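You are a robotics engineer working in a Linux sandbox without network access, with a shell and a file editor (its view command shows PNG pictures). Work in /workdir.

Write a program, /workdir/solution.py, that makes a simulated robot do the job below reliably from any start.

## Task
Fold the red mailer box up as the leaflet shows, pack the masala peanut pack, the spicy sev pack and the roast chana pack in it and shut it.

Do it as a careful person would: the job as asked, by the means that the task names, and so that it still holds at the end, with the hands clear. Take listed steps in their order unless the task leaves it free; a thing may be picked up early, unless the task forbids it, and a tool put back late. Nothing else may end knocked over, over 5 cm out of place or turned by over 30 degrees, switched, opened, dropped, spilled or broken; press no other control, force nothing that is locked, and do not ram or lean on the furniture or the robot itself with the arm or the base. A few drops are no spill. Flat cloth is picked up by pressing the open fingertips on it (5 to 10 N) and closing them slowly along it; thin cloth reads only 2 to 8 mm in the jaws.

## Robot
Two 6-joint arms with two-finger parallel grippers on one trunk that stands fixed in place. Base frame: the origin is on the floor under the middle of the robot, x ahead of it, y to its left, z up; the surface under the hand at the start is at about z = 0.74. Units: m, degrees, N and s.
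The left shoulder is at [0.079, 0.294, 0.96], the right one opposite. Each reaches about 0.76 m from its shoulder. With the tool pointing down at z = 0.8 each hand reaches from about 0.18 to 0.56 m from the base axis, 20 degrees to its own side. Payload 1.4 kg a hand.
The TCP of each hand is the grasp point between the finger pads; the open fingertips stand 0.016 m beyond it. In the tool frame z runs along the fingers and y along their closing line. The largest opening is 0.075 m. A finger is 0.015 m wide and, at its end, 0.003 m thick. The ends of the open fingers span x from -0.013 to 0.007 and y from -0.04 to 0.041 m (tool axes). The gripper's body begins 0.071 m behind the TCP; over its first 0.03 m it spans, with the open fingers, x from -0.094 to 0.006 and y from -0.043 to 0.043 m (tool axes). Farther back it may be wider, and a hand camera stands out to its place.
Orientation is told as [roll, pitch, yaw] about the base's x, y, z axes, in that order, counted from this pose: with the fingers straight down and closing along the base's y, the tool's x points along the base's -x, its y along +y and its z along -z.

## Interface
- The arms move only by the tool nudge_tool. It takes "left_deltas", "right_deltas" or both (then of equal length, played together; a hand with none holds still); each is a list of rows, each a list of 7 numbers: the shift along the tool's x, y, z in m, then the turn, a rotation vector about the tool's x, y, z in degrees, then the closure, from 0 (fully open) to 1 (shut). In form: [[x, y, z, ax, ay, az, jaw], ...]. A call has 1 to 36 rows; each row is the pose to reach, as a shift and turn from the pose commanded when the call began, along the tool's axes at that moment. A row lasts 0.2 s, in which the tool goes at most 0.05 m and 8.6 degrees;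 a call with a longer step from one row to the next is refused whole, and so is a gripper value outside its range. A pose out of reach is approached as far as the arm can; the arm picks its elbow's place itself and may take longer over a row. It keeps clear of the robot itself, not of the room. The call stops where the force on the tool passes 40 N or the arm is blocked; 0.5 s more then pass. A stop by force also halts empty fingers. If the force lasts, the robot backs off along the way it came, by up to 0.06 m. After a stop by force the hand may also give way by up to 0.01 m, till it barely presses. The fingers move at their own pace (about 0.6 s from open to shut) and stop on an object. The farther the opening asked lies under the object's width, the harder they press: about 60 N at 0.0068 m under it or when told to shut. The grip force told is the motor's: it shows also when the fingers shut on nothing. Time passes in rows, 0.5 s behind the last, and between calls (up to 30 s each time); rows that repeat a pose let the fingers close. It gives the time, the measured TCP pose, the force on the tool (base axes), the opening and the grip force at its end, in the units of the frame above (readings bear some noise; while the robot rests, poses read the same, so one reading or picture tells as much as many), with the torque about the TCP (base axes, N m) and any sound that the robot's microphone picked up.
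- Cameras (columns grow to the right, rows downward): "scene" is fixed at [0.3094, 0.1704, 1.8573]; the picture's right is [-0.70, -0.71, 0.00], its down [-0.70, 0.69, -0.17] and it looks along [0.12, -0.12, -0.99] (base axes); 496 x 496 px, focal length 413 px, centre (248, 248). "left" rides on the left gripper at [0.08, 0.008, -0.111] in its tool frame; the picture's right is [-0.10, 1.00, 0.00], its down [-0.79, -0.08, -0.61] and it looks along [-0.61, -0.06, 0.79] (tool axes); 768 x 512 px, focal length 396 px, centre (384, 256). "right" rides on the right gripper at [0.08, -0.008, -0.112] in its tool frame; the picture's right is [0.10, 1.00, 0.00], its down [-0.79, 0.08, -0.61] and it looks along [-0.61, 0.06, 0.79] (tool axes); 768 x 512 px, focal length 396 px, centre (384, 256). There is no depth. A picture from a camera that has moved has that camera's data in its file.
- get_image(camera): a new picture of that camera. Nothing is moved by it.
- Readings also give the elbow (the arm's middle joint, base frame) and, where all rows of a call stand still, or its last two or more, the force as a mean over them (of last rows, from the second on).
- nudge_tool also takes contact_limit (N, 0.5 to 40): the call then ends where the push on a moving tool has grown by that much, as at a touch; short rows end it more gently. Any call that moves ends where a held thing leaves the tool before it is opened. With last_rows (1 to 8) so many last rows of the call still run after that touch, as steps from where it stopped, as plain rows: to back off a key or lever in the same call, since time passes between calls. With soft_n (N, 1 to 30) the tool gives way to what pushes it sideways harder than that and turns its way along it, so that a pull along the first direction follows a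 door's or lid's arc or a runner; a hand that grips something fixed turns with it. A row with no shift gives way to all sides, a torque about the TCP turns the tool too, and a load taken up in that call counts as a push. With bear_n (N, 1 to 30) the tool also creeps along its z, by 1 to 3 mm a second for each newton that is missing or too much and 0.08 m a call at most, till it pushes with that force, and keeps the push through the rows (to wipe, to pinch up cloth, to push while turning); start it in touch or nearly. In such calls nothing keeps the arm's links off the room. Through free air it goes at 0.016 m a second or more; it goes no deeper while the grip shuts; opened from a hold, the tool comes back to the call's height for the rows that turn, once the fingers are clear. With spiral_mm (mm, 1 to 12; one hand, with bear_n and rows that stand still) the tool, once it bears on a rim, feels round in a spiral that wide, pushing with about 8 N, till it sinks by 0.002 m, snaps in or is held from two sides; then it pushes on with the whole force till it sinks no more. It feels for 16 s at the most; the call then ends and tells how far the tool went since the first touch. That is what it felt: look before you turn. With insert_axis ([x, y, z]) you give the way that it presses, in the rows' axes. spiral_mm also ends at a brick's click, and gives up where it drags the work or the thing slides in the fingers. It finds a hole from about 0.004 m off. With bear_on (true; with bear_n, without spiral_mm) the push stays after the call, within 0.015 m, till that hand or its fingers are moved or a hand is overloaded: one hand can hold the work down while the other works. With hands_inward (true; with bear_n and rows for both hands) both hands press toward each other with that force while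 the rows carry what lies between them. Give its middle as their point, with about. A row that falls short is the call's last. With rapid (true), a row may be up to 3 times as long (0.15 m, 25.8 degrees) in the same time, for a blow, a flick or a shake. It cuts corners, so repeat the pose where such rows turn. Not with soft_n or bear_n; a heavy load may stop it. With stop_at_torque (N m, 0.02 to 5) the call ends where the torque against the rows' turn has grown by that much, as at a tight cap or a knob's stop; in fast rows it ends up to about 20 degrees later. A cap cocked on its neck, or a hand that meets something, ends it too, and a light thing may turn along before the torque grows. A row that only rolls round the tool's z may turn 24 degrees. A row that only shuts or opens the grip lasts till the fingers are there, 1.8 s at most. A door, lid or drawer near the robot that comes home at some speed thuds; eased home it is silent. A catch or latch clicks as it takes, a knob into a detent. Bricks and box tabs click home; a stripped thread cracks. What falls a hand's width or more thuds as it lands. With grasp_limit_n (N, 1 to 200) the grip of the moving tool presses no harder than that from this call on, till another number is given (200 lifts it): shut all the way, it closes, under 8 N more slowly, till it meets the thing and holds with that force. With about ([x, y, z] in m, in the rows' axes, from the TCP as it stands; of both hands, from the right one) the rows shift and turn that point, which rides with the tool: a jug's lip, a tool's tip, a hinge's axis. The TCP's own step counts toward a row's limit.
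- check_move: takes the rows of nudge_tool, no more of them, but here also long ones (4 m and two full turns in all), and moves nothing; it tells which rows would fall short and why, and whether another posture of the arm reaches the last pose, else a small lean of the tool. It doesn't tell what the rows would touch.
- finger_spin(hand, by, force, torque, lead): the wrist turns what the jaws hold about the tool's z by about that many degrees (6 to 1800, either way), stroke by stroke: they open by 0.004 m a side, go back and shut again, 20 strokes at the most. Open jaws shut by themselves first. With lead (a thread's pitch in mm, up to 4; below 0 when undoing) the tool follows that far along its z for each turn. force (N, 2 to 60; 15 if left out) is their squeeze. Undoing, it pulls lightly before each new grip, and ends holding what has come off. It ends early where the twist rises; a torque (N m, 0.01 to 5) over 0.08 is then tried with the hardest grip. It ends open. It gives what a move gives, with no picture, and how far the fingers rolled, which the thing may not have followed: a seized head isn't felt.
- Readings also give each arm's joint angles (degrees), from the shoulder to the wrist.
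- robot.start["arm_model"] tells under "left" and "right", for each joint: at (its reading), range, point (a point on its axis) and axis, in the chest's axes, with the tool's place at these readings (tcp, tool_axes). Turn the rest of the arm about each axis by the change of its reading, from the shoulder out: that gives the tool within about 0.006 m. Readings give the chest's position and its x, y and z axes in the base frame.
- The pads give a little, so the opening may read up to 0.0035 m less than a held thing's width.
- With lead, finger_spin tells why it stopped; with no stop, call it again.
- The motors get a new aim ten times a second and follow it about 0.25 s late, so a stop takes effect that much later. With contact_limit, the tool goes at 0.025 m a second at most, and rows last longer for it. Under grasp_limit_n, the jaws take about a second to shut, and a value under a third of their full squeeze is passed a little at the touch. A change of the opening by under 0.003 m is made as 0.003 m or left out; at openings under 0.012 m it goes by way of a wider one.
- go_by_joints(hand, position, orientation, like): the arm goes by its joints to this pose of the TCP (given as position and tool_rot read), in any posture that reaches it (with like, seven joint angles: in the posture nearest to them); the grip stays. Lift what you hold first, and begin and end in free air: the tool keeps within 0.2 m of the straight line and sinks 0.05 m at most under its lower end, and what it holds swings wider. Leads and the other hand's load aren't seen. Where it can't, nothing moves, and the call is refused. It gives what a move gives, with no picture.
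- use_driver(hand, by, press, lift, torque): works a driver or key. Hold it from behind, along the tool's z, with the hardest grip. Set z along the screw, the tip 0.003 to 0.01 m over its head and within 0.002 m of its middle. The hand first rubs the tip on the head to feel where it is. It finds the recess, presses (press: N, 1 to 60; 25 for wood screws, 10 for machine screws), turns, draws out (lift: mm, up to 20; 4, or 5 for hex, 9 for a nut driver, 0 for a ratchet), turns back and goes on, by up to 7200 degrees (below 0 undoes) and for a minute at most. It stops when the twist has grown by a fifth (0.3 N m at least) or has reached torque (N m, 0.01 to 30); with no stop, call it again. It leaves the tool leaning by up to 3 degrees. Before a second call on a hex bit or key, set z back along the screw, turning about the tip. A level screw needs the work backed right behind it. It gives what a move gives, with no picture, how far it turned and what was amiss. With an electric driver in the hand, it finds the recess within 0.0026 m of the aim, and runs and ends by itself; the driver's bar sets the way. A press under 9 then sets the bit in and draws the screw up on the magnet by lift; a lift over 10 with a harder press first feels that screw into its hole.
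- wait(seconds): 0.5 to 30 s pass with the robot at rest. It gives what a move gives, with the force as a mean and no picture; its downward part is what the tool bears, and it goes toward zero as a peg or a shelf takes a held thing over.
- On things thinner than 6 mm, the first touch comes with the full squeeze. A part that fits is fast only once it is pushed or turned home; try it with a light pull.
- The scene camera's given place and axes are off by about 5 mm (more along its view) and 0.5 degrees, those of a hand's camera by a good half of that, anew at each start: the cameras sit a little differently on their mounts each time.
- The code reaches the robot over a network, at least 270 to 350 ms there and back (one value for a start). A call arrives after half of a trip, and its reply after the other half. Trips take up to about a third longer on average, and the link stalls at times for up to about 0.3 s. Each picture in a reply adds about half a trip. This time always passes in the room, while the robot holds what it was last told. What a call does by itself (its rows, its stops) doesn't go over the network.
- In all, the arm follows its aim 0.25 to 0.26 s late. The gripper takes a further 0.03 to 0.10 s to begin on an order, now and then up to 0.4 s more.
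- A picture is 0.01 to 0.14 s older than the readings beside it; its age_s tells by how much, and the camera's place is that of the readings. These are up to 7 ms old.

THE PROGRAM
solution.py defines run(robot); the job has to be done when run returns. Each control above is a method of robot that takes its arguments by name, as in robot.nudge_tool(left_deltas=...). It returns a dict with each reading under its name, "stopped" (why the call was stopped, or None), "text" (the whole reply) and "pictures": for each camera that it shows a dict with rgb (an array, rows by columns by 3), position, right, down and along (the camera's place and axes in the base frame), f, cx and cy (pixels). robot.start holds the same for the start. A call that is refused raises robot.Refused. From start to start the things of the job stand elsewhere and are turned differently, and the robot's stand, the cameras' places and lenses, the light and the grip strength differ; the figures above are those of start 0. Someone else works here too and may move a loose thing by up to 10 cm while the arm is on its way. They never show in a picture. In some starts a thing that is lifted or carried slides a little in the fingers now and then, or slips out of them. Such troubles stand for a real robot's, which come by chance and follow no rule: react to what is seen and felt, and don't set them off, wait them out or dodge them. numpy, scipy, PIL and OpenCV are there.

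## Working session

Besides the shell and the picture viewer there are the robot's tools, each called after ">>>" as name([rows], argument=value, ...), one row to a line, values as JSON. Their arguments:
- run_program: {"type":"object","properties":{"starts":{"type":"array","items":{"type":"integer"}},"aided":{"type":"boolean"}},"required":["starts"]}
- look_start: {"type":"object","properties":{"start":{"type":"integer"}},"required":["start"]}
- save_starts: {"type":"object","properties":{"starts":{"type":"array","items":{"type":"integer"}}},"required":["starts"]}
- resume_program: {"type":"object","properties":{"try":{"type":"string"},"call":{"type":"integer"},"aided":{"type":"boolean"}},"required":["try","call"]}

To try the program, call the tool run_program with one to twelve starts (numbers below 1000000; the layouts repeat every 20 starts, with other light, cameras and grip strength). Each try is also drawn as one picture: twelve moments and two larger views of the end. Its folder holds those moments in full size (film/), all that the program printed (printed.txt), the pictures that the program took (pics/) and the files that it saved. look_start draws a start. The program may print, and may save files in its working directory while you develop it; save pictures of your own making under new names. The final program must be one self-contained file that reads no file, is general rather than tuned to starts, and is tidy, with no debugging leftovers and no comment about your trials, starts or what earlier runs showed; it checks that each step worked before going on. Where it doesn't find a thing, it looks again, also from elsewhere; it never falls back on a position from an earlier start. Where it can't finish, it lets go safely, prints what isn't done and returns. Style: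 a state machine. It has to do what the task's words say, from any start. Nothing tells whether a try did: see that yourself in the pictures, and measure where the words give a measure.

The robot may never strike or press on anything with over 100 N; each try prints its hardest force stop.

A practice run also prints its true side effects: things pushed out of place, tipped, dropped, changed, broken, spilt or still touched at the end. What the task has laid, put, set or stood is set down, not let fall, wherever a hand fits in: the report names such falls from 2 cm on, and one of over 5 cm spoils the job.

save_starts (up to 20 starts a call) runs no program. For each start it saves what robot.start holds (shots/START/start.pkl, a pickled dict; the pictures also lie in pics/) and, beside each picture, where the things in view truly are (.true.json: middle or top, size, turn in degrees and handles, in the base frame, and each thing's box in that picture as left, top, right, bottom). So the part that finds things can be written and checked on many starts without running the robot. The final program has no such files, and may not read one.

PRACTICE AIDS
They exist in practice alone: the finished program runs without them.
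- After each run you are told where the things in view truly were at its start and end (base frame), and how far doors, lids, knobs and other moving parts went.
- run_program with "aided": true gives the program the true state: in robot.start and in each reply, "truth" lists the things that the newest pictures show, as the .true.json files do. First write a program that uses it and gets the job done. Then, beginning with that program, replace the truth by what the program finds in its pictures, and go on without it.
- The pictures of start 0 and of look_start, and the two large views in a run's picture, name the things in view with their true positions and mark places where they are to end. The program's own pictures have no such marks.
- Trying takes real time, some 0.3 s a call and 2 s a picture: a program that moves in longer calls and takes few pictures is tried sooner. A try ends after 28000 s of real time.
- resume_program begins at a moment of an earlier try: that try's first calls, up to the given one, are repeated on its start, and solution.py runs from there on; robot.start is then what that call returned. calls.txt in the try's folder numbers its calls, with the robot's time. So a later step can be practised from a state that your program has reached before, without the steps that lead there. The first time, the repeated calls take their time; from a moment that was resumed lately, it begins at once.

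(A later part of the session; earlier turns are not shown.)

>>> run_program(starts=[3,4,5,6,7,8,9,10], aided=true)

```text
start 3: the program ran to its end; ended at 441 s after 232 calls; force stops 0; side effects: none; picture: runs/087_start3/film.png
truly, at the start (base frame, m): red mailer box middle [0.425, 0.205, 0.741], turned -116.0 degrees; masala peanut pack middle [0.392, -0.229, 0.757], turned -66.0 degrees; red mailer box inside top [0.429, 0.204, 0.743], turned -116.0 degrees; spicy sev pack middle [0.46, -0.194, 0.757], turned -63.0 degrees; roast chana pack middle [0.527, -0.16, 0.757], turned -60.0 degrees; red mailer box right front ear middle [0.297, 0.139, 0.741], turned to -0.0 degrees (shut 90.0, open 0.0); red mailer box right wall top middle [0.356, 0.059, 0.741], turned to 0.0 degrees (shut 90.0, open 0.0); red mailer box right inner wall middle [0.341, 0.027, 0.741], turned to 0.0 degrees (shut 90.0, open 0.0); red mailer box right outer wall middle [0.371, 0.092, 0.741], turned to -0.0 degrees (shut 90.0, open 0.0); red mailer box front wall middle [0.345, 0.244, 0.741], turned to 0.0 degrees (shut 90.0, open 0.0); red mailer box right back ear middle [0.455, 0.064, 0.741], turned to 0.0 degrees (shut 90.0, open 0.0); red mailer box back wall middle [0.506, 0.167, 0.741], turned to -0.0 degrees (shut 90.0, open 0.0); red mailer box left front ear middle [0.396, 0.347, 0.741], turned to -0.0 degrees (shut 90.0, open 0.0); red mailer box right lid wing middle [0.539, 0.034, 0.741], turned to 0.0 degrees (shut 90.0, open 0.0); pack tray middle [0.46, -0.194, 0.747], turned -63.0 degrees; red mailer box left outer wall middle [0.48, 0.319, 0.741], turned to -0.0 degrees (shut 90.0, open 0.0)
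truly, at the end (base frame, m): red mailer box middle [0.409, 0.186, 0.741], turned -78.0 degrees; masala peanut pack middle [0.392, -0.229, 0.757], turned -66.0 degrees; red mailer box inside top [0.413, 0.187, 0.743], turned -78.0 degrees; spicy sev pack middle [0.46, -0.194, 0.757], turned -63.0 degrees; roast chana pack middle [0.527, -0.16, 0.757], turned -60.0 degrees; red mailer box left lid wing middle [0.482, 0.31, 0.847], turned to 0.4 degrees (shut 90.0, open 0.0); red mailer box left wall top middle [0.389, 0.274, 0.808], turned to 69.8 degrees (shut 90.0, open 0.0); pack tray middle [0.46, -0.194, 0.747], turned -63.0 degrees; red mailer box left back ear middle [0.422, 0.281, 0.774], turned to 89.5 degrees (shut 90.0, open 0.0); red mailer box left outer wall middle [0.389, 0.277, 0.774], turned to 89.8 degrees (shut 90.0, open 0.0); red mailer box left inner wall middle [0.39, 0.27, 0.777], turned to 108.5 degrees (shut 90.0, open 0.0); red mailer box left front ear middle [0.357, 0.267, 0.774], turned to 89.5 degrees (shut 90.0, open 0.0); red mailer box lid middle [0.504, 0.207, 0.847], turned to -38.2 degrees (shut 90.0, open 0.0); red mailer box tuck flap middle [0.56, 0.219, 0.908], turned to -1.3 degrees (shut 90.0, open 0.0); red mailer box back wall middle [0.466, 0.198, 0.774], turned to 85.9 degrees (shut 90.0, open 0.0); red mailer box right inner wall middle [0.45, -0.007, 0.744], turned to 1.3 degrees (shut 90.0, open 0.0)
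truly, parts that move: red mailer box right front ear turns from 90 (shut) to 0 (open) degrees: -0 at the start, -45.5 to 0.1 on the way, -20.3 at the end; red mailer box right wall top turns from 90 (shut) to 0 (open) degrees: 0 at the start, 0 to 2.2 on the way, 1.2 at the end; red mailer box right inner wall turns from 90 (shut) to 0 (open) degrees: 0 at the start, 0 to 1.6 on the way, 1.3 at the end; red mailer box right outer wall turns from 90 (shut) to 0 (open) degrees: -0 at the start, -0 to 7.7 on the way, 0.6 at the end; red mailer box front wall turns from 90 (shut) to 0 (open) degrees: 0 at the start, -0.1 to 151.9 on the way, 85.8 at the end; red mailer box right back ear turns from 90 (shut) to 0 (open) degrees: 0 at the start, -77.2 to 0.1 on the way, -41.8 at the end; red mailer box back wall turns from 90 (shut) to 0 (open) degrees: -0 at the start, -0 to 161 on the way, 85.9 at the end; red mailer box left front ear turns from 90 (shut) to 0 (open) degrees: -0 at the start, -45.5 to 162 on the way, 89.5 at the end
Could not lock the left side: the tabs of the left side have not clicked
Could not lock the left side: the tabs of the left side have not clicked
Not done: lock the left side, close the right side, lock the right side, fold the right wing, fold the left wing, fold the tuck flap, pack the masala peanut pack, pack the spicy sev pack, pack the roast chana pack, shut the lid

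start 4: the program ran to its end; ended at 431 s after 223 calls; force stops 0; side effects: none; picture: runs/087_start4/film.png
truly, at the start (base frame, m): red mailer box middle [0.435, 0.221, 0.741], turned -56.0 degrees; masala peanut pack middle [0.404, -0.216, 0.757], turned -70.0 degrees; red mailer box inside top [0.438, 0.223, 0.743], turned -56.0 degrees; spicy sev pack middle [0.474, -0.187, 0.757], turned -67.0 degrees; roast chana pack middle [0.544, -0.157, 0.757], turned -64.0 degrees; red mailer box front wall middle [0.361, 0.171, 0.741], turned to 0.0 degrees (shut 90.0, open 0.0); red mailer box left front ear middle [0.298, 0.267, 0.741], turned to -0.0 degrees (shut 90.0, open 0.0); red mailer box right front ear middle [0.426, 0.077, 0.741], turned to -0.0 degrees (shut 90.0, open 0.0); red mailer box left outer wall middle [0.364, 0.326, 0.741], turned to -0.0 degrees (shut 90.0, open 0.0); red mailer box right outer wall middle [0.505, 0.117, 0.741], turned to -0.0 degrees (shut 90.0, open 0.0); red mailer box left wall top middle [0.344, 0.355, 0.741], turned to 0.0 degrees (shut 90.0, open 0.0); red mailer box back wall middle [0.508, 0.271, 0.741], turned to -0.0 degrees (shut 90.0, open 0.0); red mailer box right wall top middle [0.525, 0.087, 0.741], turned to 0.0 degrees (shut 90.0, open 0.0); red mailer box left back ear middle [0.443, 0.365, 0.741], turned to 0.0 degrees (shut 90.0, open 0.0); red mailer box left inner wall middle [0.324, 0.385, 0.741], turned to 0.0 degrees (shut 90.0, open 0.0); red mailer box right back ear middle [0.572, 0.175, 0.741], turned to 0.0 degrees (shut 90.0, open 0.0)
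truly, at the end (base frame, m): red mailer box middle [0.416, 0.191, 0.741], turned -77.0 degrees; masala peanut pack middle [0.404, -0.216, 0.757], turned -70.0 degrees; red mailer box inside top [0.42, 0.192, 0.743], turned -77.0 degrees; spicy sev pack middle [0.474, -0.187, 0.757], turned -67.0 degrees; roast chana pack middle [0.544, -0.157, 0.757], turned -64.0 degrees; red mailer box left lid wing middle [0.486, 0.317, 0.849], turned to -0.4 degrees (shut 90.0, open 0.0); red mailer box left wall top middle [0.395, 0.279, 0.808], turned to 69.7 degrees (shut 90.0, open 0.0); red mailer box left back ear middle [0.429, 0.287, 0.775], turned to 89.5 degrees (shut 90.0, open 0.0); red mailer box left outer wall middle [0.395, 0.282, 0.774], turned to 89.8 degrees (shut 90.0, open 0.0); red mailer box left inner wall middle [0.396, 0.275, 0.777], turned to 108.6 degrees (shut 90.0, open 0.0); pack tray middle [0.474, -0.187, 0.747], turned -67.0 degrees; red mailer box tuck flap middle [0.561, 0.226, 0.915], turned to -1.2 degrees (shut 90.0, open 0.0); red mailer box lid middle [0.511, 0.214, 0.85], turned to -31.8 degrees (shut 90.0, open 0.0); red mailer box back wall middle [0.475, 0.205, 0.774], turned to 83.9 degrees (shut 90.0, open 0.0); red mailer box right inner wall middle [0.462, 0.0, 0.744], turned to 1.3 degrees (shut 90.0, open 0.0); red mailer box front wall middle [0.359, 0.178, 0.774], turned to 86.2 degrees (shut 90.0, open 0.0)
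truly, parts that move: red mailer box front wall turns from 90 (shut) to 0 (open) degrees: 0 at the start, 0 to 149.1 on the way, 86.2 at the end; red mailer box left front ear turns from 90 (shut) to 0 (open) degrees: -0 at the start, -34.6 to 166.5 on the way, 89.5 at the end; red mailer box right front ear turns from 90 (shut) to 0 (open) degrees: -0 at the start, -34.6 to 0.2 on the way, -15.4 at the end; red mailer box left outer wall turns from 90 (shut) to 0 (open) degrees: -0 at the start, -0 to 90.4 on the way, 89.8 at the end; red mailer box right outer wall turns from 90 (shut) to 0 (open) degrees: -0 at the start, -0 to 8.1 on the way, 0.5 at the end; red mailer box left wall top turns from 90 (shut) to 0 (open) degrees: 0 at the start, -0.1 to 90.2 on the way, 69.7 at the end; red mailer box back wall turns from 90 (shut) to 0 (open) degrees: -0 at the start, -0 to 158.4 on the way, 83.9 at the end; red mailer box right wall top turns from 90 (shut) to 0 (open) degrees: 0 at the start, 0 to 2.3 on the way, 1.2 at the end
Could not lock the left side: the tabs of the left side have not clicked
Could not lock the left side: the tabs of the left side have not clicked
Not done: lock the left side, close the right side, lock the right side, fold the right wing, fold the left wing, fold the tuck flap, pack the masala peanut pack, pack the spicy sev pack, pack the roast chana pack, shut the lid

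start 5: the program ran to its end; ended at 480 s after 246 calls; force stops 0; side effects: none; picture: runs/087_start5/film.png
truly, at the start (base frame, m): red mailer box middle [0.392, 0.181, 0.741], turned -56.0 degrees; masala peanut pack middle [0.332, -0.187, 0.757], turned -105.0 degrees; red mailer box inside top [0.396, 0.183, 0.743], turned -56.0 degrees; spicy sev pack middle [0.407, -0.203, 0.757], turned -102.0 degrees; roast chana pack middle [0.481, -0.218, 0.757], turned -99.0 degrees; red mailer box front wall middle [0.319, 0.132, 0.741], turned to 0.0 degrees (shut 90.0, open 0.0); red mailer box left front ear middle [0.256, 0.228, 0.741], turned to -0.0 degrees (shut 90.0, open 0.0); red mailer box right front ear middle [0.384, 0.037, 0.741], turned to -0.0 degrees (shut 90.0, open 0.0); red mailer box left outer wall middle [0.322, 0.286, 0.741], turned to -0.0 degrees (shut 90.0, open 0.0); red mailer box right outer wall middle [0.463, 0.076, 0.741], turned to -0.0 degrees (shut 90.0, open 0.0); red mailer box left wall top middle [0.302, 0.315, 0.741], turned to 0.0 degrees (shut 90.0, open 0.0); red mailer box back wall middle [0.467, 0.231, 0.741], turned to -0.0 degrees (shut 90.0, open 0.0); red mailer box right wall top middle [0.483, 0.047, 0.741], turned to 0.0 degrees (shut 90.0, open 0.0); red mailer box left back ear middle [0.401, 0.325, 0.741], turned to 0.0 degrees (shut 90.0, open 0.0); red mailer box left inner wall middle [0.283, 0.345, 0.741], turned to 0.0 degrees (shut 90.0, open 0.0); red mailer box right back ear middle [0.529, 0.134, 0.741], turned to 0.0 degrees (shut 90.0, open 0.0)
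truly, at the end (base frame, m): red mailer box middle [0.399, 0.183, 0.741], turned -78.0 degrees; masala peanut pack middle [0.332, -0.187, 0.757], turned -105.0 degrees; red mailer box inside top [0.403, 0.184, 0.743], turned -78.0 degrees; spicy sev pack middle [0.407, -0.203, 0.757], turned -102.0 degrees; roast chana pack middle [0.481, -0.218, 0.757], turned -99.0 degrees; red mailer box left lid wing middle [0.473, 0.308, 0.847], turned to 0.8 degrees (shut 90.0, open 0.0); red mailer box left wall top middle [0.38, 0.271, 0.808], turned to 69.7 degrees (shut 90.0, open 0.0); pack tray middle [0.407, -0.203, 0.747], turned -102.0 degrees; red mailer box left back ear middle [0.413, 0.278, 0.774], turned to 89.5 degrees (shut 90.0, open 0.0); red mailer box left outer wall middle [0.379, 0.274, 0.774], turned to 89.8 degrees (shut 90.0, open 0.0); red mailer box left inner wall middle [0.381, 0.267, 0.777], turned to 108.5 degrees (shut 90.0, open 0.0); red mailer box left front ear middle [0.347, 0.264, 0.774], turned to 89.5 degrees (shut 90.0, open 0.0); red mailer box lid middle [0.496, 0.204, 0.846], turned to -38.9 degrees (shut 90.0, open 0.0); red mailer box tuck flap middle [0.552, 0.216, 0.907], turned to -1.4 degrees (shut 90.0, open 0.0); red mailer box back wall middle [0.457, 0.195, 0.774], turned to 85.9 degrees (shut 90.0, open 0.0); red mailer box right inner wall middle [0.442, -0.01, 0.744], turned to 1.3 degrees (shut 90.0, open 0.0)
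truly, parts that move: red mailer box front wall turns from 90 (shut) to 0 (open) degrees: 0 at the start, 0 to 152.7 on the way, 85.9 at the end; red mailer box left front ear turns from 90 (shut) to 0 (open) degrees: -0 at the start, -48 to 161.5 on the way, 89.5 at the end; red mailer box right front ear turns from 90 (shut) to 0 (open) degrees: -0 at the start, -48 to 0.4 on the way, -20.5 at the end; red mailer box left outer wall turns from 90 (shut) to 0 (open) degrees: -0 at the start, -0 to 90.4 on the way, 89.8 at the end; red mailer box right outer wall turns from 90 (shut) to 0 (open) degrees: -0 at the start, -0 to 7.8 on the way, 0.6 at the end; red mailer box left wall top turns from 90 (shut) to 0 (open) degrees: 0 at the start, -0.1 to 97.7 on the way, 69.7 at the end; red mailer box back wall turns from 90 (shut) to 0 (open) degrees: -0 at the start, -0 to 161.6 on the way, 85.9 at the end; red mailer box right wall top turns from 90 (shut) to 0 (open) degrees: 0 at the start, 0 to 2.2 on the way, 1.2 at the end
Could not fold the back wall: stopped in row 3 (right hand): the arm was blocked; the commanded pose is now the measured one
Could not lock the left side: the tabs of the left side have not clicked
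Could not lock the left side: the tabs of the left side have not clicked
Not done: lock the left side, close the right side, lock the right side, fold the right wing, fold the left wing, fold the tuck flap, pack the masala peanut pack, pack the spicy sev pack, pack the roast chana pack, shut the lid

start 6: the program ran to its end; ended at 441 s after 224 calls; force stops 0; side effects: none; picture: runs/087_start6/film.png
truly, at the start (base frame, m): red mailer box middle [0.41, 0.152, 0.741], turned -103.0 degrees; masala peanut pack middle [0.377, -0.155, 0.757], turned -93.0 degrees; red mailer box inside top [0.414, 0.151, 0.743], turned -103.0 degrees; spicy sev pack middle [0.453, -0.156, 0.757], turned -90.0 degrees; roast chana pack middle [0.529, -0.157, 0.757], turned -87.0 degrees; red mailer box front wall middle [0.324, 0.172, 0.741], turned to 0.0 degrees (shut 90.0, open 0.0); red mailer box right front ear middle [0.299, 0.06, 0.741], turned to -0.0 degrees (shut 90.0, open 0.0); red mailer box right outer wall middle [0.382, 0.029, 0.741], turned to -0.0 degrees (shut 90.0, open 0.0); red mailer box right wall top middle [0.374, -0.005, 0.741], turned to 0.0 degrees (shut 90.0, open 0.0); red mailer box left front ear middle [0.35, 0.284, 0.741], turned to -0.0 degrees (shut 90.0, open 0.0); red mailer box right inner wall middle [0.367, -0.04, 0.741], turned to 0.0 degrees (shut 90.0, open 0.0); red mailer box back wall middle [0.497, 0.133, 0.741], turned to -0.0 degrees (shut 90.0, open 0.0); red mailer box right back ear middle [0.47, 0.021, 0.741], turned to 0.0 degrees (shut 90.0, open 0.0); red mailer box left outer wall middle [0.438, 0.275, 0.741], turned to -0.0 degrees (shut 90.0, open 0.0); red mailer box left wall top middle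 [0.446, 0.31, 0.741], turned to 0.0 degrees (shut 90.0, open 0.0); red mailer box left back ear middle [0.521, 0.245, 0.741], turned to 0.0 degrees (shut 90.0, open 0.0)
truly, at the end (base frame, m): red mailer box middle [0.401, 0.188, 0.741], turned -78.0 degrees; masala peanut pack middle [0.377, -0.155, 0.757], turned -93.0 degrees; red mailer box inside top [0.404, 0.189, 0.743], turned -78.0 degrees; spicy sev pack middle [0.453, -0.156, 0.757], turned -90.0 degrees; roast chana pack middle [0.529, -0.157, 0.757], turned -87.0 degrees; red mailer box left lid wing middle [0.475, 0.313, 0.847], turned to -1.2 degrees (shut 90.0, open 0.0); red mailer box left wall top middle [0.382, 0.277, 0.808], turned to 69.8 degrees (shut 90.0, open 0.0); red mailer box left back ear middle [0.415, 0.284, 0.774], turned to 89.5 degrees (shut 90.0, open 0.0); red mailer box left outer wall middle [0.381, 0.28, 0.774], turned to 89.8 degrees (shut 90.0, open 0.0); red mailer box left inner wall middle [0.383, 0.273, 0.777], turned to 108.3 degrees (shut 90.0, open 0.0); red mailer box left front ear middle [0.349, 0.27, 0.774], turned to 89.5 degrees (shut 90.0, open 0.0); pack tray middle [0.453, -0.156, 0.747], turned -90.0 degrees; red mailer box lid middle [0.497, 0.209, 0.847], turned to -38.4 degrees (shut 90.0, open 0.0); red mailer box tuck flap middle [0.552, 0.221, 0.908], turned to -1.4 degrees (shut 90.0, open 0.0); red mailer box back wall middle [0.458, 0.201, 0.774], turned to 85.9 degrees (shut 90.0, open 0.0); red mailer box right inner wall middle [0.442, -0.004, 0.744], turned to 1.3 degrees (shut 90.0, open 0.0)
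truly, parts that move: red mailer box front wall turns from 90 (shut) to 0 (open) degrees: 0 at the start, 0 to 151.8 on the way, 86 at the end; red mailer box right front ear turns from 90 (shut) to 0 (open) degrees: -0 at the start, -44.7 to 0.3 on the way, -22.4 at the end; red mailer box right outer wall turns from 90 (shut) to 0 (open) degrees: -0 at the start, -0 to 8.1 on the way, 0.6 at the end; red mailer box right wall top turns from 90 (shut) to 0 (open) degrees: 0 at the start, 0 to 2.4 on the way, 1.2 at the end; red mailer box left front ear turns from 90 (shut) to 0 (open) degrees: -0 at the start, -44.7 to 164.9 on the way, 89.5 at the end; red mailer box right inner wall turns from 90 (shut) to 0 (open) degrees: 0 at the start, 0 to 1.7 on the way, 1.3 at the end; red mailer box back wall turns from 90 (shut) to 0 (open) degrees: -0 at the start, -0 to 160.8 on the way, 85.9 at the end; red mailer box right back ear turns from 90 (shut) to 0 (open) degrees: 0 at the start, -76.5 to 0.1 on the way, -42 at the end
Could not lock the left side: the tabs of the left side have not clicked
Could not lock the left side: the tabs of the left side have not clicked
Not done: lock the left side, close the right side, lock the right side, fold the right wing, fold the left wing, fold the tuck flap, pack the masala peanut pack, pack the spicy sev pack, pack the roast chana pack, shut the lid

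start 7: the program ran to its end; ended at 846 s after 443 calls; force stops 0; side effects: none; picture: runs/087_start7/film.png
truly, at the start (base frame, m): red mailer box middle [0.391, 0.178, 0.741], turned -72.0 degrees; masala peanut pack middle [0.331, -0.153, 0.757], turned -117.0 degrees; red mailer box inside top [0.395, 0.18, 0.743], turned -72.0 degrees; spicy sev pack middle [0.401, -0.184, 0.757], turned -114.0 degrees; roast chana pack middle [0.47, -0.215, 0.757], turned -111.0 degrees; pack tray middle [0.401, -0.184, 0.747], turned -114.0 degrees; red mailer box front wall middle [0.306, 0.151, 0.741], turned to 0.0 degrees (shut 90.0, open 0.0); red mailer box left front ear middle [0.272, 0.261, 0.741], turned to -0.0 degrees (shut 90.0, open 0.0); red mailer box left outer wall middle [0.352, 0.298, 0.741], turned to -0.0 degrees (shut 90.0, open 0.0); red mailer box back wall middle [0.476, 0.206, 0.741], turned to -0.0 degrees (shut 90.0, open 0.0); red mailer box right front ear middle [0.343, 0.042, 0.741], turned to -0.0 degrees (shut 90.0, open 0.0); red mailer box right outer wall middle [0.43, 0.059, 0.741], turned to -0.0 degrees (shut 90.0, open 0.0); red mailer box left wall top middle [0.341, 0.333, 0.741], turned to 0.0 degrees (shut 90.0, open 0.0); red mailer box left back ear middle [0.439, 0.315, 0.741], turned to 0.0 degrees (shut 90.0, open 0.0); red mailer box right back ear middle [0.51, 0.096, 0.741], turned to 0.0 degrees (shut 90.0, open 0.0); red mailer box left inner wall middle [0.33, 0.366, 0.741], turned to 0.0 degrees (shut 90.0, open 0.0)
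truly, at the end (base frame, m): red mailer box middle [0.41, 0.067, 0.741], turned -63.0 degrees; red mailer box left wall top middle [0.37, 0.147, 0.807], turned to 84.4 degrees (shut 90.0, open 0.0); red mailer box left outer wall middle [0.368, 0.15, 0.774], turned to 89.6 degrees (shut 90.0, open 0.0); red mailer box left lid wing middle [0.375, 0.141, 0.78], turned to 89.1 degrees (shut 90.0, open 0.0); red mailer box left inner wall middle [0.372, 0.144, 0.775], turned to 94.9 degrees (shut 90.0, open 0.0); red mailer box right wall top middle [0.451, -0.014, 0.807], turned to 88.0 degrees (shut 90.0, open 0.0); pack tray middle [0.401, -0.184, 0.747], turned -114.0 degrees; red mailer box right outer wall middle [0.452, -0.017, 0.774], turned to 89.6 degrees (shut 90.0, open 0.0); red mailer box right lid wing middle [0.449, -0.007, 0.78], turned to 88.3 degrees (shut 90.0, open 0.0); red mailer box right inner wall middle [0.449, -0.011, 0.775], turned to 92.1 degrees (shut 90.0, open 0.0); red mailer box front wall middle [0.36, 0.041, 0.774], turned to 89.3 degrees (shut 90.0, open 0.0); red mailer box tuck flap middle [0.362, 0.043, 0.773], turned to 88.1 degrees (shut 90.0, open 0.0); red mailer box lid middle [0.411, 0.067, 0.804], turned to 91.5 degrees (shut 90.0, open 0.0); red mailer box back wall middle [0.46, 0.092, 0.774], turned to 90.9 degrees (shut 90.0, open 0.0)
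truly, parts that move: red mailer box front wall turns from 90 (shut) to 0 (open) degrees: 0 at the start, 0 to 153.5 on the way, 89.3 at the end; red mailer box left front ear turns from 90 (shut) to 0 (open) degrees: -0 at the start, -50.3 to 167.1 on the way, 89.5 at the end; red mailer box left outer wall turns from 90 (shut) to 0 (open) degrees: -0 at the start, -0 to 90.4 on the way, 89.6 at the end; red mailer box back wall turns from 90 (shut) to 0 (open) degrees: -0 at the start, -0 to 160.6 on the way, 90.9 at the end; red mailer box right front ear turns from 90 (shut) to 0 (open) degrees: -0 at the start, -50.3 to 164.8 on the way, 89.5 at the end; red mailer box right outer wall turns from 90 (shut) to 0 (open) degrees: -0 at the start, -0 to 90.4 on the way, 89.6 at the end; red mailer box left wall top turns from 90 (shut) to 0 (open) degrees: 0 at the start, 0 to 94.3 on the way, 84.4 at the end; red mailer box left back ear turns from 90 (shut) to 0 (open) degrees: 0 at the start, -76 to 162.7 on the way, 89.5 at the end
Could not shut the lid: the lid does not stay shut
Could not shut the lid: the lid does not stay shut
Not done: shut the lid

start 8: the program ran to its end; ended at 154 s after 82 calls; force stops 2, the hardest at 40 N; side effects: gift is still touched; picture: runs/087_start8/film.png
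truly, at the start (base frame, m): red mailer box middle [0.362, 0.205, 0.741], turned -72.0 degrees; masala peanut pack middle [0.357, -0.185, 0.757], turned -97.0 degrees; red mailer box inside top [0.366, 0.207, 0.743], turned -72.0 degrees; spicy sev pack middle [0.433, -0.19, 0.757], turned -94.0 degrees; roast chana pack middle [0.509, -0.195, 0.757], turned -91.0 degrees; red mailer box front wall middle [0.277, 0.178, 0.741], turned to 0.0 degrees (shut 90.0, open 0.0); red mailer box back wall middle [0.446, 0.233, 0.741], turned to -0.0 degrees (shut 90.0, open 0.0); red mailer box right outer wall middle [0.401, 0.086, 0.741], turned to -0.0 degrees (shut 90.0, open 0.0); red mailer box right front ear middle [0.314, 0.069, 0.741], turned to -0.0 degrees (shut 90.0, open 0.0); red mailer box left outer wall middle [0.322, 0.325, 0.741], turned to -0.0 degrees (shut 90.0, open 0.0); red mailer box left front ear middle [0.243, 0.287, 0.741], turned to -0.0 degrees (shut 90.0, open 0.0); red mailer box right back ear middle [0.481, 0.124, 0.741], turned to 0.0 degrees (shut 90.0, open 0.0); red mailer box right wall top middle [0.412, 0.052, 0.741], turned to 0.0 degrees (shut 90.0, open 0.0); red mailer box left back ear middle [0.409, 0.342, 0.741], turned to 0.0 degrees (shut 90.0, open 0.0); red mailer box left wall top middle [0.311, 0.359, 0.741], turned to 0.0 degrees (shut 90.0, open 0.0); red mailer box right inner wall middle [0.423, 0.018, 0.741], turned to 0.0 degrees (shut 90.0, open 0.0)
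truly, at the end (base frame, m): red mailer box middle [0.408, 0.124, 0.742], turned 3.0 degrees; masala peanut pack middle [0.357, -0.185, 0.757], turned -97.0 degrees; red mailer box inside top [0.408, 0.128, 0.743], turned 3.0 degrees; spicy sev pack middle [0.433, -0.19, 0.757], turned -94.0 degrees; roast chana pack middle [0.509, -0.195, 0.757], turned -91.0 degrees; red mailer box tuck flap middle [0.396, 0.383, 0.756], turned to 0.9 degrees (shut 90.0, open 0.0); red mailer box front wall middle [0.412, 0.035, 0.742], turned to 0.3 degrees (shut 90.0, open 0.0); red mailer box left front ear middle [0.297, 0.031, 0.742], turned to 0.1 degrees (shut 90.0, open 0.0); red mailer box lid middle [0.4, 0.3, 0.747], turned to 5.6 degrees (shut 90.0, open 0.0); red mailer box left outer wall middle [0.282, 0.118, 0.742], turned to 0.0 degrees (shut 90.0, open 0.0); red mailer box back wall middle [0.404, 0.213, 0.742], turned to -0.0 degrees (shut 90.0, open 0.0); red mailer box left lid wing middle [0.294, 0.295, 0.747], turned to 0.0 degrees (shut 90.0, open 0.0); red mailer box left wall top middle [0.246, 0.116, 0.742], turned to -0.1 degrees (shut 90.0, open 0.0); red mailer box right front ear middle [0.527, 0.041, 0.742], turned to 0.1 degrees (shut 90.0, open 0.0); red mailer box right outer wall middle [0.534, 0.13, 0.742], turned to 0.0 degrees (shut 90.0, open 0.0); red mailer box left back ear middle [0.289, 0.206, 0.742], turned to 0.1 degrees (shut 90.0, open 0.0)
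truly, parts that move: red mailer box front wall turns from 90 (shut) to 0 (open) degrees: 0 at the start, -0.2 to 0.3 on the way, 0.3 at the end; red mailer box back wall turns from 90 (shut) to 0 (open) degrees: -0 at the start, -0 to 13 on the way, -0 at the end; red mailer box right outer wall turns from 90 (shut) to 0 (open) degrees: -0 at the start, -0 to 0.1 on the way, 0 at the end; red mailer box right front ear turns from 90 (shut) to 0 (open) degrees: -0 at the start, -0 to 0.1 on the way, 0.1 at the end; red mailer box left outer wall turns from 90 (shut) to 0 (open) degrees: -0 at the start, -0 to 0.1 on the way, 0 at the end; red mailer box left front ear turns from 90 (shut) to 0 (open) degrees: -0 at the start, -0 to 0.1 on the way, 0.1 at the end; red mailer box right back ear turns from 90 (shut) to 0 (open) degrees: 0 at the start, 0 to 0.1 on the way, 0.1 at the end; red mailer box right wall top turns from 90 (shut) to 0 (open) degrees: 0 at the start, 0 to 0 on the way, 0 at the end
Could not prop the lid up: stopped in row 4 (right hand): the force on the tool passed its limit at 40 N (the readings are from after the stop); the commanded pose is now the measured one
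Could not prop the lid up: stopped in row 6 (left hand): the force on the tool passed its limit at 40 N (the readings are from after the stop); the commanded pose is now the measured one
Not done: prop the lid up, fold the front wall, fold the back wall, turn the box, close the left side, lock the left side, close the right side, lock the right side, fold the right wing, fold the left wing, fold the tuck flap, pack the masala peanut pack, pack the spicy sev pack, pack the roast chana pack, shut the lid

start 9: the program ran to its end; ended at 798 s after 410 calls; force stops 0; side effects: none; picture: runs/087_start9/film.png
truly, at the start (base frame, m): red mailer box middle [0.394, 0.195, 0.741], turned -77.0 degrees; masala peanut pack middle [0.349, -0.173, 0.757], turned -79.0 degrees; red mailer box inside top [0.398, 0.196, 0.743], turned -77.0 degrees; spicy sev pack middle [0.422, -0.155, 0.757], turned -76.0 degrees; roast chana pack middle [0.496, -0.136, 0.757], turned -73.0 degrees; red mailer box front wall middle [0.307, 0.176, 0.741], turned to 0.0 degrees (shut 90.0, open 0.0); red mailer box right front ear middle [0.334, 0.064, 0.741], turned to -0.0 degrees (shut 90.0, open 0.0); red mailer box right outer wall middle [0.422, 0.072, 0.741], turned to -0.0 degrees (shut 90.0, open 0.0); red mailer box left front ear middle [0.283, 0.288, 0.741], turned to -0.0 degrees (shut 90.0, open 0.0); red mailer box back wall middle [0.481, 0.215, 0.741], turned to -0.0 degrees (shut 90.0, open 0.0); red mailer box left outer wall middle [0.366, 0.318, 0.741], turned to -0.0 degrees (shut 90.0, open 0.0); red mailer box right wall top middle [0.43, 0.037, 0.741], turned to 0.0 degrees (shut 90.0, open 0.0); red mailer box right back ear middle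 [0.505, 0.102, 0.741], turned to 0.0 degrees (shut 90.0, open 0.0); red mailer box left wall top middle [0.358, 0.353, 0.741], turned to 0.0 degrees (shut 90.0, open 0.0); red mailer box left back ear middle [0.454, 0.327, 0.741], turned to 0.0 degrees (shut 90.0, open 0.0); red mailer box right inner wall middle [0.437, 0.003, 0.741], turned to 0.0 degrees (shut 90.0, open 0.0)
truly, at the end (base frame, m): red mailer box middle [0.417, 0.07, 0.741], turned -63.0 degrees; red mailer box left wall top middle [0.375, 0.15, 0.807], turned to 81.6 degrees (shut 90.0, open 0.0); red mailer box left outer wall middle [0.374, 0.153, 0.774], turned to 89.6 degrees (shut 90.0, open 0.0); red mailer box left lid wing middle [0.38, 0.144, 0.78], turned to 89.1 degrees (shut 90.0, open 0.0); red mailer box left inner wall middle [0.377, 0.147, 0.776], turned to 97.7 degrees (shut 90.0, open 0.0); red mailer box right wall top middle [0.458, -0.01, 0.806], turned to 94.3 degrees (shut 90.0, open 0.0); pack tray middle [0.422, -0.155, 0.747], turned -76.0 degrees; red mailer box right outer wall middle [0.46, -0.013, 0.774], turned to 89.6 degrees (shut 90.0, open 0.0); red mailer box right lid wing middle [0.456, -0.003, 0.78], turned to 88.6 degrees (shut 90.0, open 0.0); red mailer box right inner wall middle [0.456, -0.007, 0.774], turned to 85.5 degrees (shut 90.0, open 0.0); red mailer box front wall middle [0.366, 0.044, 0.774], turned to 89.2 degrees (shut 90.0, open 0.0); red mailer box tuck flap middle [0.369, 0.045, 0.773], turned to 88.4 degrees (shut 90.0, open 0.0); red mailer box lid middle [0.417, 0.07, 0.804], turned to 91.2 degrees (shut 90.0, open 0.0); red mailer box back wall middle [0.466, 0.096, 0.774], turned to 91.1 degrees (shut 90.0, open 0.0)
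truly, parts that move: red mailer box front wall turns from 90 (shut) to 0 (open) degrees: 0 at the start, -0.1 to 151.4 on the way, 89.2 at the end; red mailer box right front ear turns from 90 (shut) to 0 (open) degrees: -0 at the start, -43.1 to 161.4 on the way, 89.5 at the end; red mailer box right outer wall turns from 90 (shut) to 0 (open) degrees: -0 at the start, -0 to 90.4 on the way, 89.6 at the end; red mailer box left front ear turns from 90 (shut) to 0 (open) degrees: -0 at the start, -43.1 to 164.8 on the way, 89.5 at the end; red mailer box back wall turns from 90 (shut) to 0 (open) degrees: -0 at the start, -0 to 160.5 on the way, 91.1 at the end; red mailer box left outer wall turns from 90 (shut) to 0 (open) degrees: -0 at the start, -0 to 90.4 on the way, 89.6 at the end; red mailer box right wall top turns from 90 (shut) to 0 (open) degrees: 0 at the start, 0 to 98.9 on the way, 94.3 at the end; red mailer box right back ear turns from 90 (shut) to 0 (open) degrees: 0 at the start, -75.1 to 172 on the way, 89.5 at the end
The box is folded, packed and shut.

start 10: the program ran to its end; ended at 849 s after 436 calls; force stops 1, the hardest at 40 N; side effects: none; picture: runs/087_start10/film.png
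truly, at the start (base frame, m): red mailer box middle [0.404, 0.214, 0.741], turned -123.0 degrees; masala peanut pack middle [0.332, -0.206, 0.757], turned -82.0 degrees; red mailer box inside top [0.407, 0.212, 0.743], turned -123.0 degrees; spicy sev pack middle [0.407, -0.191, 0.757], turned -79.0 degrees; roast chana pack middle [0.481, -0.176, 0.757], turned -76.0 degrees; red mailer box right outer wall middle [0.335, 0.108, 0.741], turned to -0.0 degrees (shut 90.0, open 0.0); red mailer box right front ear middle [0.267, 0.166, 0.741], turned to -0.0 degrees (shut 90.0, open 0.0); red mailer box right wall top middle [0.315, 0.078, 0.741], turned to 0.0 degrees (shut 90.0, open 0.0); red mailer box right inner wall middle [0.296, 0.049, 0.741], turned to 0.0 degrees (shut 90.0, open 0.0); red mailer box front wall middle [0.329, 0.262, 0.741], turned to 0.0 degrees (shut 90.0, open 0.0); red mailer box right back ear middle [0.414, 0.07, 0.741], turned to 0.0 degrees (shut 90.0, open 0.0); red mailer box back wall middle [0.478, 0.165, 0.741], turned to -0.0 degrees (shut 90.0, open 0.0); red mailer box right lid wing middle [0.493, 0.028, 0.741], turned to 0.0 degrees (shut 90.0, open 0.0); red mailer box left front ear middle [0.393, 0.358, 0.741], turned to -0.0 degrees (shut 90.0, open 0.0); red mailer box left outer wall middle [0.473, 0.319, 0.741], turned to -0.0 degrees (shut 90.0, open 0.0); red mailer box lid middle [0.551, 0.117, 0.741], turned to -0.0 degrees (shut 90.0, open 0.0)
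truly, at the end (base frame, m): red mailer box middle [0.421, 0.063, 0.742], turned -66.0 degrees; red mailer box left wall top middle [0.384, 0.145, 0.807], turned to 85.3 degrees (shut 90.0, open 0.0); red mailer box left outer wall middle [0.382, 0.148, 0.774], turned to 89.6 degrees (shut 90.0, open 0.0); red mailer box left inner wall middle [0.385, 0.142, 0.775], turned to 94.1 degrees (shut 90.0, open 0.0); red mailer box right wall top middle [0.458, -0.019, 0.806], turned to 94.9 degrees (shut 90.0, open 0.0); pack tray middle [0.407, -0.191, 0.747], turned -79.0 degrees; red mailer box right outer wall middle [0.459, -0.022, 0.774], turned to 89.6 degrees (shut 90.0, open 0.0); red mailer box right lid wing middle [0.456, -0.012, 0.78], turned to 89.2 degrees (shut 90.0, open 0.0); red mailer box right inner wall middle [0.456, -0.016, 0.774], turned to 85.4 degrees (shut 90.0, open 0.0); red mailer box front wall middle [0.369, 0.039, 0.774], turned to 89.2 degrees (shut 90.0, open 0.0); red mailer box tuck flap middle [0.372, 0.041, 0.773], turned to 88.4 degrees (shut 90.0, open 0.0); red mailer box lid middle [0.421, 0.063, 0.804], turned to 91.2 degrees (shut 90.0, open 0.0); red mailer box back wall middle [0.472, 0.086, 0.774], turned to 91.1 degrees (shut 90.0, open 0.0)
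truly, parts that move: red mailer box right outer wall turns from 90 (shut) to 0 (open) degrees: -0 at the start, -0 to 90.4 on the way, 89.6 at the end; red mailer box right front ear turns from 90 (shut) to 0 (open) degrees: -0 at the start, -70.8 to 166 on the way, 89.5 at the end; red mailer box right wall top turns from 90 (shut) to 0 (open) degrees: 0 at the start, 0 to 98.5 on the way, 94.9 at the end; red mailer box right inner wall turns from 90 (shut) to 0 (open) degrees: 0 at the start, 0 to 108.4 on the way, 85.4 at the end; red mailer box front wall turns from 90 (shut) to 0 (open) degrees: 0 at the start, 0 to 159.4 on the way, 89.2 at the end; red mailer box right back ear turns from 90 (shut) to 0 (open) degrees: 0 at the start, -75.2 to 169 on the way, 89.5 at the end; red mailer box back wall turns from 90 (shut) to 0 (open) degrees: -0 at the start, -0 to 160.3 on the way, 91.1 at the end; red mailer box right lid wing turns from 90 (shut) to 0 (open) degrees: 0 at the start, -0.2 to 165.3 on the way, 89.2 at the end
Could not prop the lid up: stopped in row 5 (left hand): the force on the tool passed its limit at 40 N (the readings are from after the stop); the commanded pose is now the measured one
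The box is folded, packed and shut.
```

```bash
cd /workdir; python t/sum.py 87
```

```text
##### 087_start10
<0 #0> 
 L #12 survey:130 l 0.98 [398 222 -31] d[-6.2 8. 1.5] <1 #25> <2 #57> 
  ! 71 prop_lid:249 {stopped: stopped in row 5 (left hand): the force on the tool passed its limit at 40 N (the readings are from after the stop); the commanded pose is no
 m #71 prop_lid:249 l at[294 18 4] e[34 -2 1] w75
  TROUBLE stopped in row 5 (left hand): the force on the tool passed its limit at 40 N (the readings are from after the stop); the commanded pose is now the measured one<2 #81> <3 #95> <4 #120> <5 #150> <6 #164> <7 #213> <8 #224> <9 #272> <10 #283> <11 #313> 
 L #336 inspect:79/fold_left_wing:540 slr 0.95 [415 69 26] d[-2.6 7.1 1.1] front90 lid-37 Lw84 Ri98(93)<12 #336> 
 L #339 hover:87/hold_front:338 sr 0.90 [414 69 26] d[-3.8 7.5 0.9] Ri98(93)<13 #355> <14 #373> 
 L #385 hover:87/stow:600 sr 0.91 [418 71 26] d[-1.8 7.8 0.7] Ri98(93)<15 #390> 
 L #393 hover:87/make_room:610 sr 0.86 [419 71 26] d[-1.1 7.8 0.7] Ri98(93)
 L #408 hover:87/stow:600 sr 0.81 [420 71 26] d[-1.4 7.9 0.6] Ri98(93)<16 #413> 
 L #420 hover:87/touch_top:456 sr 0.85 [417 70 25] d[-3.6 7.5 0.2] Ri98(93)
 L #436 shut:665 slr 0.85 [418 68 25] d[-2.9 4.9 1. ] lid90 tuck88~25 Lw81(89) Rt82(95) Ri98(85)
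 END
 t848 real1097 calls436 off [-0.3 0.7 -0.6 2.6 1.5 -1.6] [0.8 -0.2 0.3 -1.1 -0.4 -0.2]
##### 087_start3
<0 #0> <1 #25> <2 #57> <3 #78> <4 #103> <5 #133> <6 #147> 
 L #196 inspect:79/close_side:452 slr 0.91 [408 184 12] d[-0.6 -2.4 -0.3] Lt82(69) Li98(109)<7 #196> 
 L #199 hover:87/touch_top:456 sl 0.96 [408 182 12] d[-0.5 -3.7 -0.3] Lt82(69) Li98(109)
 L #209 inspect:79/lock_side:473 slr 0.93 [408 182 12] d[-1. -3.6 -0.1] Lt82(70) Li98(109)
  TROUBLE the tabs of the left side have not clicked
 L #219 inspect:79/back_off:677 slr 0.93 [408 182 12] d[-1.2 -3.6 -0. ] Lt82(70) Li98(109)<7 #219> 
 L #222 hover:87/touch_top:456 sl 0.95 [408 182 12] d[-0.7 -4. -0.2] Lt82(70) Li98(109)
 L #232 inspect:79/lock_side:473 slr 0.94 [408 182 12] d[-1.4 -3.5 0.1] Lt82(70) Li98(108)
  TROUBLE the tabs of the left side have not clicked
 END
 t440 real556 calls232 off [0.2 -0.4 0.5 0.1 -0.7 -0.1] [0.8 -0. -0.2 0.1 2. -2.6]
##### 087_start4
<0 #0> 
 L #8 survey:130 l 0.98 [427 216 34] d[-7.6 -5.3 -0.3] 
 L #12 survey:130 l 0.98 [426 219 34] d[-8.5 -2.3 -0.1] 
 L #15 survey:130 r 0.98 [428 220 32] d[-7.1 -0.6 -2.1] 
 L #17 survey:130 r 0.98 [423 218 32] d[-12.5 -3.2 -1.8] 
 L #19 survey:130 r 0.99 [422 218 32] d[-12.9 -2.7 -1.5] 
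 L #21 survey:130 r 0.96 [423 217 33] d[-11.9 -4.4 -0.7] 
 L #25 survey:135 slr 0.97 [426 218 33] d[-9.2 -3.4 -0.5] <1 #25> 
 L #33 shove:150/place_blank:160 sl 0.93 [403 132 70] d[-9.6 -3.9 -0.6] 
 L #41 shove:150/place_blank:160 sl 0.89 [402 115 85] d[-9.9 -4.2 -0.1] 
 L #49 shove:150/place_blank:160 sl 0.90 [404 116 91] d[-10.2 -4.1 -0.6] <2 #49> 
 L #60 prop_lid:246 ls 0.93 [404 113 92] d[-11. -2.6 -1. ] lid3 tuck-1
 L #70 inspect:79/prop_lid:255 slr 0.92 [403 112 92] d[-11. -3.6 -0.1] back15 lid6<3 #70> 
 L #73 hover:87/scoop_front:266 sl 0.93 [403 113 92] d[-10.6 -3.4 -0.1] 
 L #95 inspect:79/fold_front:289 slr 0.92 [403 113 92] d[-11.7 -5.9 -0.1] tilt14.0 front85 Lfe-22(-18) Rfe-22(-18)<4 #95> 
 L #99 hover:87/fold_back:295 sr 0.92 [403 114 92] d[-12.2 -5.1 -0.2] tilt14.0 
 L #106 fold_back:300 sl 0.91 [403 112 92] d[-12. -2.6 -0.9] front67 Lfe-15~10 Rfe-16(-14)
 L #124 inspect:79/fold_back:313 slr 0.96 [405 113 93] d[-12.6 -3.6 -0.8] front67 back87 lid-32 Lfe-14 Lbe-38 Rfe-12 Rbe-38<5 #124> 
 L #127 hover:87/turn_box:322 sl 0.94 [406 113 93] d[-11.9 -4. -0.9] 
 L #132 carry:117/turn_box:325 sr 0.98 [403 189 13] d[-10.9 -4.9 -0.5] tilt1.0 front67(78)
 L #138 inspect:79/turn_box:329 slr 0.96 [404 189 12] d[-10.1 -4.8 -0.6] front79<6 #138> 
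 L #141 hover:87/hold_front:338 sr 0.97 [403 189 12] d[-10.7 -4.7 -0.8] 
 L #151 fold_ear:380/close_side:440 ls 0.94 [404 189 13] d[-11.8 -6.1 -0.1] front82 Lbe84(82)~11
 L #158 fold_ear:380/close_side:441 ls 0.91 [404 189 13] d[-11.8 -4.8 -0.1] Lfe86~10 Lbe85(82)~9
 L #187 inspect:79/close_side:452 slr 0.89 [408 188 12] d[-9.3 -2.6 -0.9] Lt82(69) Li98(109)<7 #187> 
 L #190 hover:87/touch_top:456 sl 0.90 [408 187 12] d[-9.4 -4.5 -0.7] Lt82(69) Li98(109)
 L #200 inspect:79/lock_side:473 slr 0.93 [406 188 13] d[-9.8 -3.5 -0.4] Lt82(70) Li98(109)
  TROUBLE the tabs of the left side have not clicked
 L #210 inspect:79/back_off:677 slr 0.95 [406 188 13] d[-10. -3.2 -0.3] Lt82(70) Li98(109)<7 #210> 
 L #213 hover:87/touch_top:456 sl 0.95 [407 187 13] d[-9.5 -4.2 -0.4] Lt82(70) Li98(109)
 L #223 inspect:79/lock_side:473 slr 0.94 [406 188 13] d[-10.4 -3.2 -0.2] Lt82(70) Li98(109)
  TROUBLE the tabs of the left side have not clicked
 END
 t430 real550 calls223 off [-0.1 0.1 0.3 2. -1.3 2.5] [-1. 0.8 0.2 4. -0.6 -3.2]
##### 087_start5
<0 #0> 
 L #15 survey:130 r 0.98 [400 185 35] d[8.4 4. 0.9] 
 L #17 survey:130 r 0.94 [403 185 35] d[10.7 4.5 1.2] 
 L #19 survey:130 r 0.98 [403 185 35] d[11.3 3.9 0.7] 
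 L #21 survey:130 r 0.97 [405 185 35] d[13.4 4. 0.9] 
 L #25 survey:135 slr 0.98 [401 185 34] d[8.8 3.8 0.4] <1 #25> <2 #41> <3 #62> <4 #87> 
 L #98 fold_back:300 sl 0.96 [406 113 86] d[7.2 5.8 1.1] front68 Lfe-15~10 Rfe-16(-14)~4
  ! 110 fold_back:309 {stopped: stopped in row 3 (right hand): the arm was blocked; the commanded pose is now the measured one, stopped in row 3 (right hand): the arm was 
  TROUBLE stopped in row 3 (right hand): the arm was blocked; the commanded pose is now the measured one<4 #120> <5 #147> <6 #161> 
 L #210 inspect:79/close_side:452 slr 0.88 [407 188 13] d[5.5 5.9 0.5] Lt82(70) Li98(109)<7 #210> 
 L #213 hover:87/touch_top:456 sl 0.83 [407 187 12] d[6.1 5.1 0.4] Lt82(70) Li98(109)
 L #223 inspect:79/lock_side:473 slr 0.90 [405 188 13] d[5.5 5.8 0.9] Lt82(70) Li98(109)
  TROUBLE the tabs of the left side have not clicked
 L #233 inspect:79/back_off:677 slr 0.91 [405 188 13] d[5.3 5.7 0.9] Lt82(70) Li98(109)<7 #233> 
 L #236 hover:87/touch_top:456 sl 0.84 [406 188 12] d[6.4 6.1 0.4] Lt82(70) Li98(109)
 L #246 inspect:79/lock_side:473 slr 0.92 [405 188 13] d[5.7 5.4 1. ] Lt82(70) Li98(108)
  TROUBLE the tabs of the left side have not clicked
 END
 t478 real565 calls246 off [0.2 -0. -0.2 -0.5 2.1 -0.4] [1.5 -0.4 -0.4 -3.1 1.5 -2.4]
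##### 087_start6
<0 #0> 
 L #6 survey:130 l 0.94 [418 149 -13] d[8.4 -3.2 0.3] 
 L #8 survey:130 l 0.97 [417 147 -13] d[7.2 -4.5 -0.2] 
 L #10 survey:130 l 0.98 [418 148 -13] d[8.2 -4.2 0.1] 
 L #12 survey:130 l 0.97 [418 148 -13] d[8.4 -4.1 0.1] 
 L #15 survey:130 r 0.98 [418 150 -13] d[8. -2. -0.2] 
 L #17 survey:130 r 0.96 [418 151 -13] d[8.2 -1. -0.1] 
 L #19 survey:130 r 0.98 [417 150 -13] d[7.3 -2.3 -0.2] 
 L #21 survey:130 r 0.97 [418 149 -13] d[7.8 -2.9 -0.1] 
 L #25 survey:135 slr 0.96 [419 149 -13] d[9.1 -3. 0.2] <1 #25> 
 L #33 shove:150/place_blank:160 sl 0.96 [389 192 28] d[9.3 -4.4 -0. ] 
 L #41 shove:150/place_blank:160 sl 0.96 [400 124 65] d[7.9 -3.5 0.4] 
 L #49 shove:150/place_blank:160 sl 0.97 [405 114 86] d[8.3 -3.5 0.3] <2 #49> 
 L #60 prop_lid:246 ls 0.98 [406 117 86] d[7.5 -2.3 0.1] lid3 tuck1<3 #70> <4 #95> 
 L #106 fold_back:300 sl 0.95 [404 112 86] d[7.5 -2. -0.6] front67 Lfe-17(-13)~5 Rfe-15~4<5 #125> <6 #139> 
 L #188 inspect:79/close_side:452 slr 0.94 [408 185 12] d[6.8 -3.8 -0.4] Lt82(70) Li98(109)<7 #188> 
 L #191 hover:87/touch_top:456 sl 0.94 [407 184 12] d[6.3 -4.6 -0.3] Lt82(70) Li98(109)
 L #201 inspect:79/lock_side:473 slr 0.93 [407 185 12] d[6.2 -3.5 -0.1] Lt82(70) Li98(109)
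  TROUBLE the tabs of the left side have not clicked
 L #211 inspect:79/back_off:677 slr 0.95 [407 184 12] d[6.4 -3.7 -0.2] Lt82(70) Li98(109)<7 #211> 
 L #214 hover:87/touch_top:456 sl 0.94 [407 184 12] d[6.3 -3.6 -0.3] Lt82(70) Li98(109)
 L #224 inspect:79/lock_side:473 slr 0.95 [407 185 12] d[6.1 -3.3 -0. ] Lt82(70) Li98(108)
  TROUBLE the tabs of the left side have not clicked
 END
 t440 real537 calls224 off [-0.2 0.1 -0.3 -0.9 -0.7 5.3] [-0.4 0. -0.1 -1. 0.8 -1.2]
##### 087_start7
<0 #0> <1 #25> <2 #49> <3 #70> <4 #95> <5 #125> <6 #139> <7 #188> <8 #199> <9 #247> <10 #258> <11 #288> <12 #311> <13 #330> <14 #347> <15 #364> <16 #387> 
 L #410 shut:665 slr 0.82 [414 67 26] d[0.6 -0.2 0.7] lid75(91) tuck84(88)~4 Lw80(89) Rw81(89) Rt82(87) Ri98(92)
  TROUBLE the lid does not stay shut
 L #420 inspect:79/back_off:677 slr 0.87 [414 67 26] d[1.1 0.4 0.8] lid76(91) tuck84(88)~4 Lw80(89) Rw81(89) Rt82(87) Ri98(92)<16 #420> 
 L #424 inspect:79/shut:646 slr 0.87 [415 68 26] d[1.8 0.9 1. ] lid75(91) tuck84(88) Lw80(89) Rw81(89) Rt82(87) Ri98(92)
 L #427 hover:87/touch_top:456 sr 0.86 [415 68 26] d[1.9 1.1 1. ] lid75(91) tuck84(88) Lw80(89) Rw81(89) Rt82(87) Ri98(92)
 m #434 shut:657 l at[-20 11 99] e[23 1 4] w60
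 m #435 shut:658 l at[-24 7 79] e[27 -3 8] w60
 L #443 shut:665 slr 0.82 [412 67 27] d[2.4 -0.2 0. ] lid75(92)~4 tuck94(88)~5 Lw80(89) Rw81(88) Rt82(88) Ri98(92)
  TROUBLE the lid does not stay shut
 END
 t844 real1145 calls443 off [-0.8 -0.1 -0. 0.5 -1.1 1.3] [0.6 -0.1 0.4 -1.4 1.5 2.8]
##### 087_start8
<0 #0> 
 L #19 survey:130 r 0.99 [354 199 17] d[-8.1 -5.5 -0.6] 
 L #21 survey:130 r 0.98 [354 200 17] d[-8.1 -4.8 -0.6] <1 #25> <2 #49> 
  ! 58 flick:227/prop_lid:243 {stopped: stopped in row 4 (right hand): the force on the tool passed its limit at 40 N (the readings are from after the stop); the commanded
 m #58 flick:227/prop_lid:243 l at[267 22 98] e[-63 2 27] w75
  TROUBLE stopped in row 4 (right hand): the force on the tool passed its limit at 40 N (the readings are from after the stop); the commanded pose is now the measured one<2 #68> 
 m #76 flick:225/prop_lid:243 l at[234 33 97] e[-23 12 -6] w75
  ! 82 prop_lid:249 {stopped: stopped in row 6 (left hand): the force on the tool passed its limit at 40 N (the readings are from after the stop); the commanded pose is no
 m #82 prop_lid:249 l at[283 17 4] e[23 -3 1] w75
  TROUBLE stopped in row 6 (left hand): the force on the tool passed its limit at 40 N (the readings are from after the stop); the commanded pose is now the measured one
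 END
 t154 real179 calls82 off [1. -0.3 0.5 0.3 -0.6 -1. ] [-0.7 0.4 0. 2.7 0.4 0.5]
##### 087_start9
<0 #0> <1 #25> <2 #49> <3 #70> <4 #95> <5 #125> <6 #139> <7 #188> <8 #199> <9 #247> 
 L #258 inspect:79/lock_side:473 slr 0.89 [377 191 -3] d[-2.9 1.7 -0.5] Rt82(94)<10 #258> 
 L #261 hover:87/hold_side:350 sl 0.94 [378 190 -3] d[-1.9 1. -0.7] Rt82(94) Ri98(86)
 L #266 carry:117/hold_side:353 sr 0.92 [416 141 -19] d[-2.5 0.1 -0.3] Rt82(94) Ri98(86)
 L #281 carry:117/fold_right_wing:523 sr 0.93 [412 71 27] d[-0.1 1.7 -0.1] lid-32 Rw86 Rt82(94) Ri98(86)
 L #288 inspect:79/fold_right_wing:525 slr 0.87 [412 71 27] d[-1.3 2.3 -0.2] Rt82(94) Ri98(86)<11 #288> 
 L #291 hover:87/hold_front:338 sr 0.74 [410 72 27] d[-2.5 2.7 -0.4] Rt82(94) Ri98(86)
 L #311 inspect:79/fold_left_wing:540 slr 0.92 [414 70 27] d[-1.1 0.3 -0. ] front90 lid-32 Lw87 Rt82(94) Ri98(86)<12 #311> 
 L #314 hover:87/hold_front:338 sr 0.70 [413 72 27] d[-1.9 1.6 -0.4] Rt82(94) Ri98(86)
 L #330 inspect:79/fold_tuck:557 slr 0.92 [415 70 27] d[-1. 0. 0.] front90 lid-27 tuck48 Rt82(94) Ri98(86)<13 #330> 
 L #342 hover:87/stow:600 sr 0.75 [415 70 27] d[-0.8 0.4 -0.2] Rt82(94) Ri98(86)<14 #347> 
 L #359 hover:87/stow:600 sr 0.87 [414 76 27] d[-2.5 4.5 -0. ] Rt82(94) Ri98(86)<15 #364> 
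 L #367 hover:87/make_room:610 sr 0.82 [413 77 27] d[-3.1 5.7 0. ] Rt82(94) Ri98(86)
 L #382 hover:87/stow:600 sr 0.82 [413 76 27] d[-3.8 6.3 0. ] Rt82(94) Ri98(86)<16 #387> 
 L #391 inspect:79/shut:646 slr 0.91 [416 71 27] d[-1. 1.4 0.4] Rt82(94) Ri98(86)
 L #394 hover:87/touch_top:456 sr 0.69 [413 72 27] d[-3.7 1.8 0.2] Rt82(94) Ri98(86)
 L #410 shut:665 slr 0.84 [415 71 27] d[-1.9 0.5 0. ] lid90 tuck86(88)~5 Lw84(89) Rt82(94) Ri98(86)
 END
 t796 real1035 calls410 off [0.5 -0.4 0.5 0.1 1.6 -2.4] [-0.4 0.4 -0.1 1.2 -0.4 -2.8]
```

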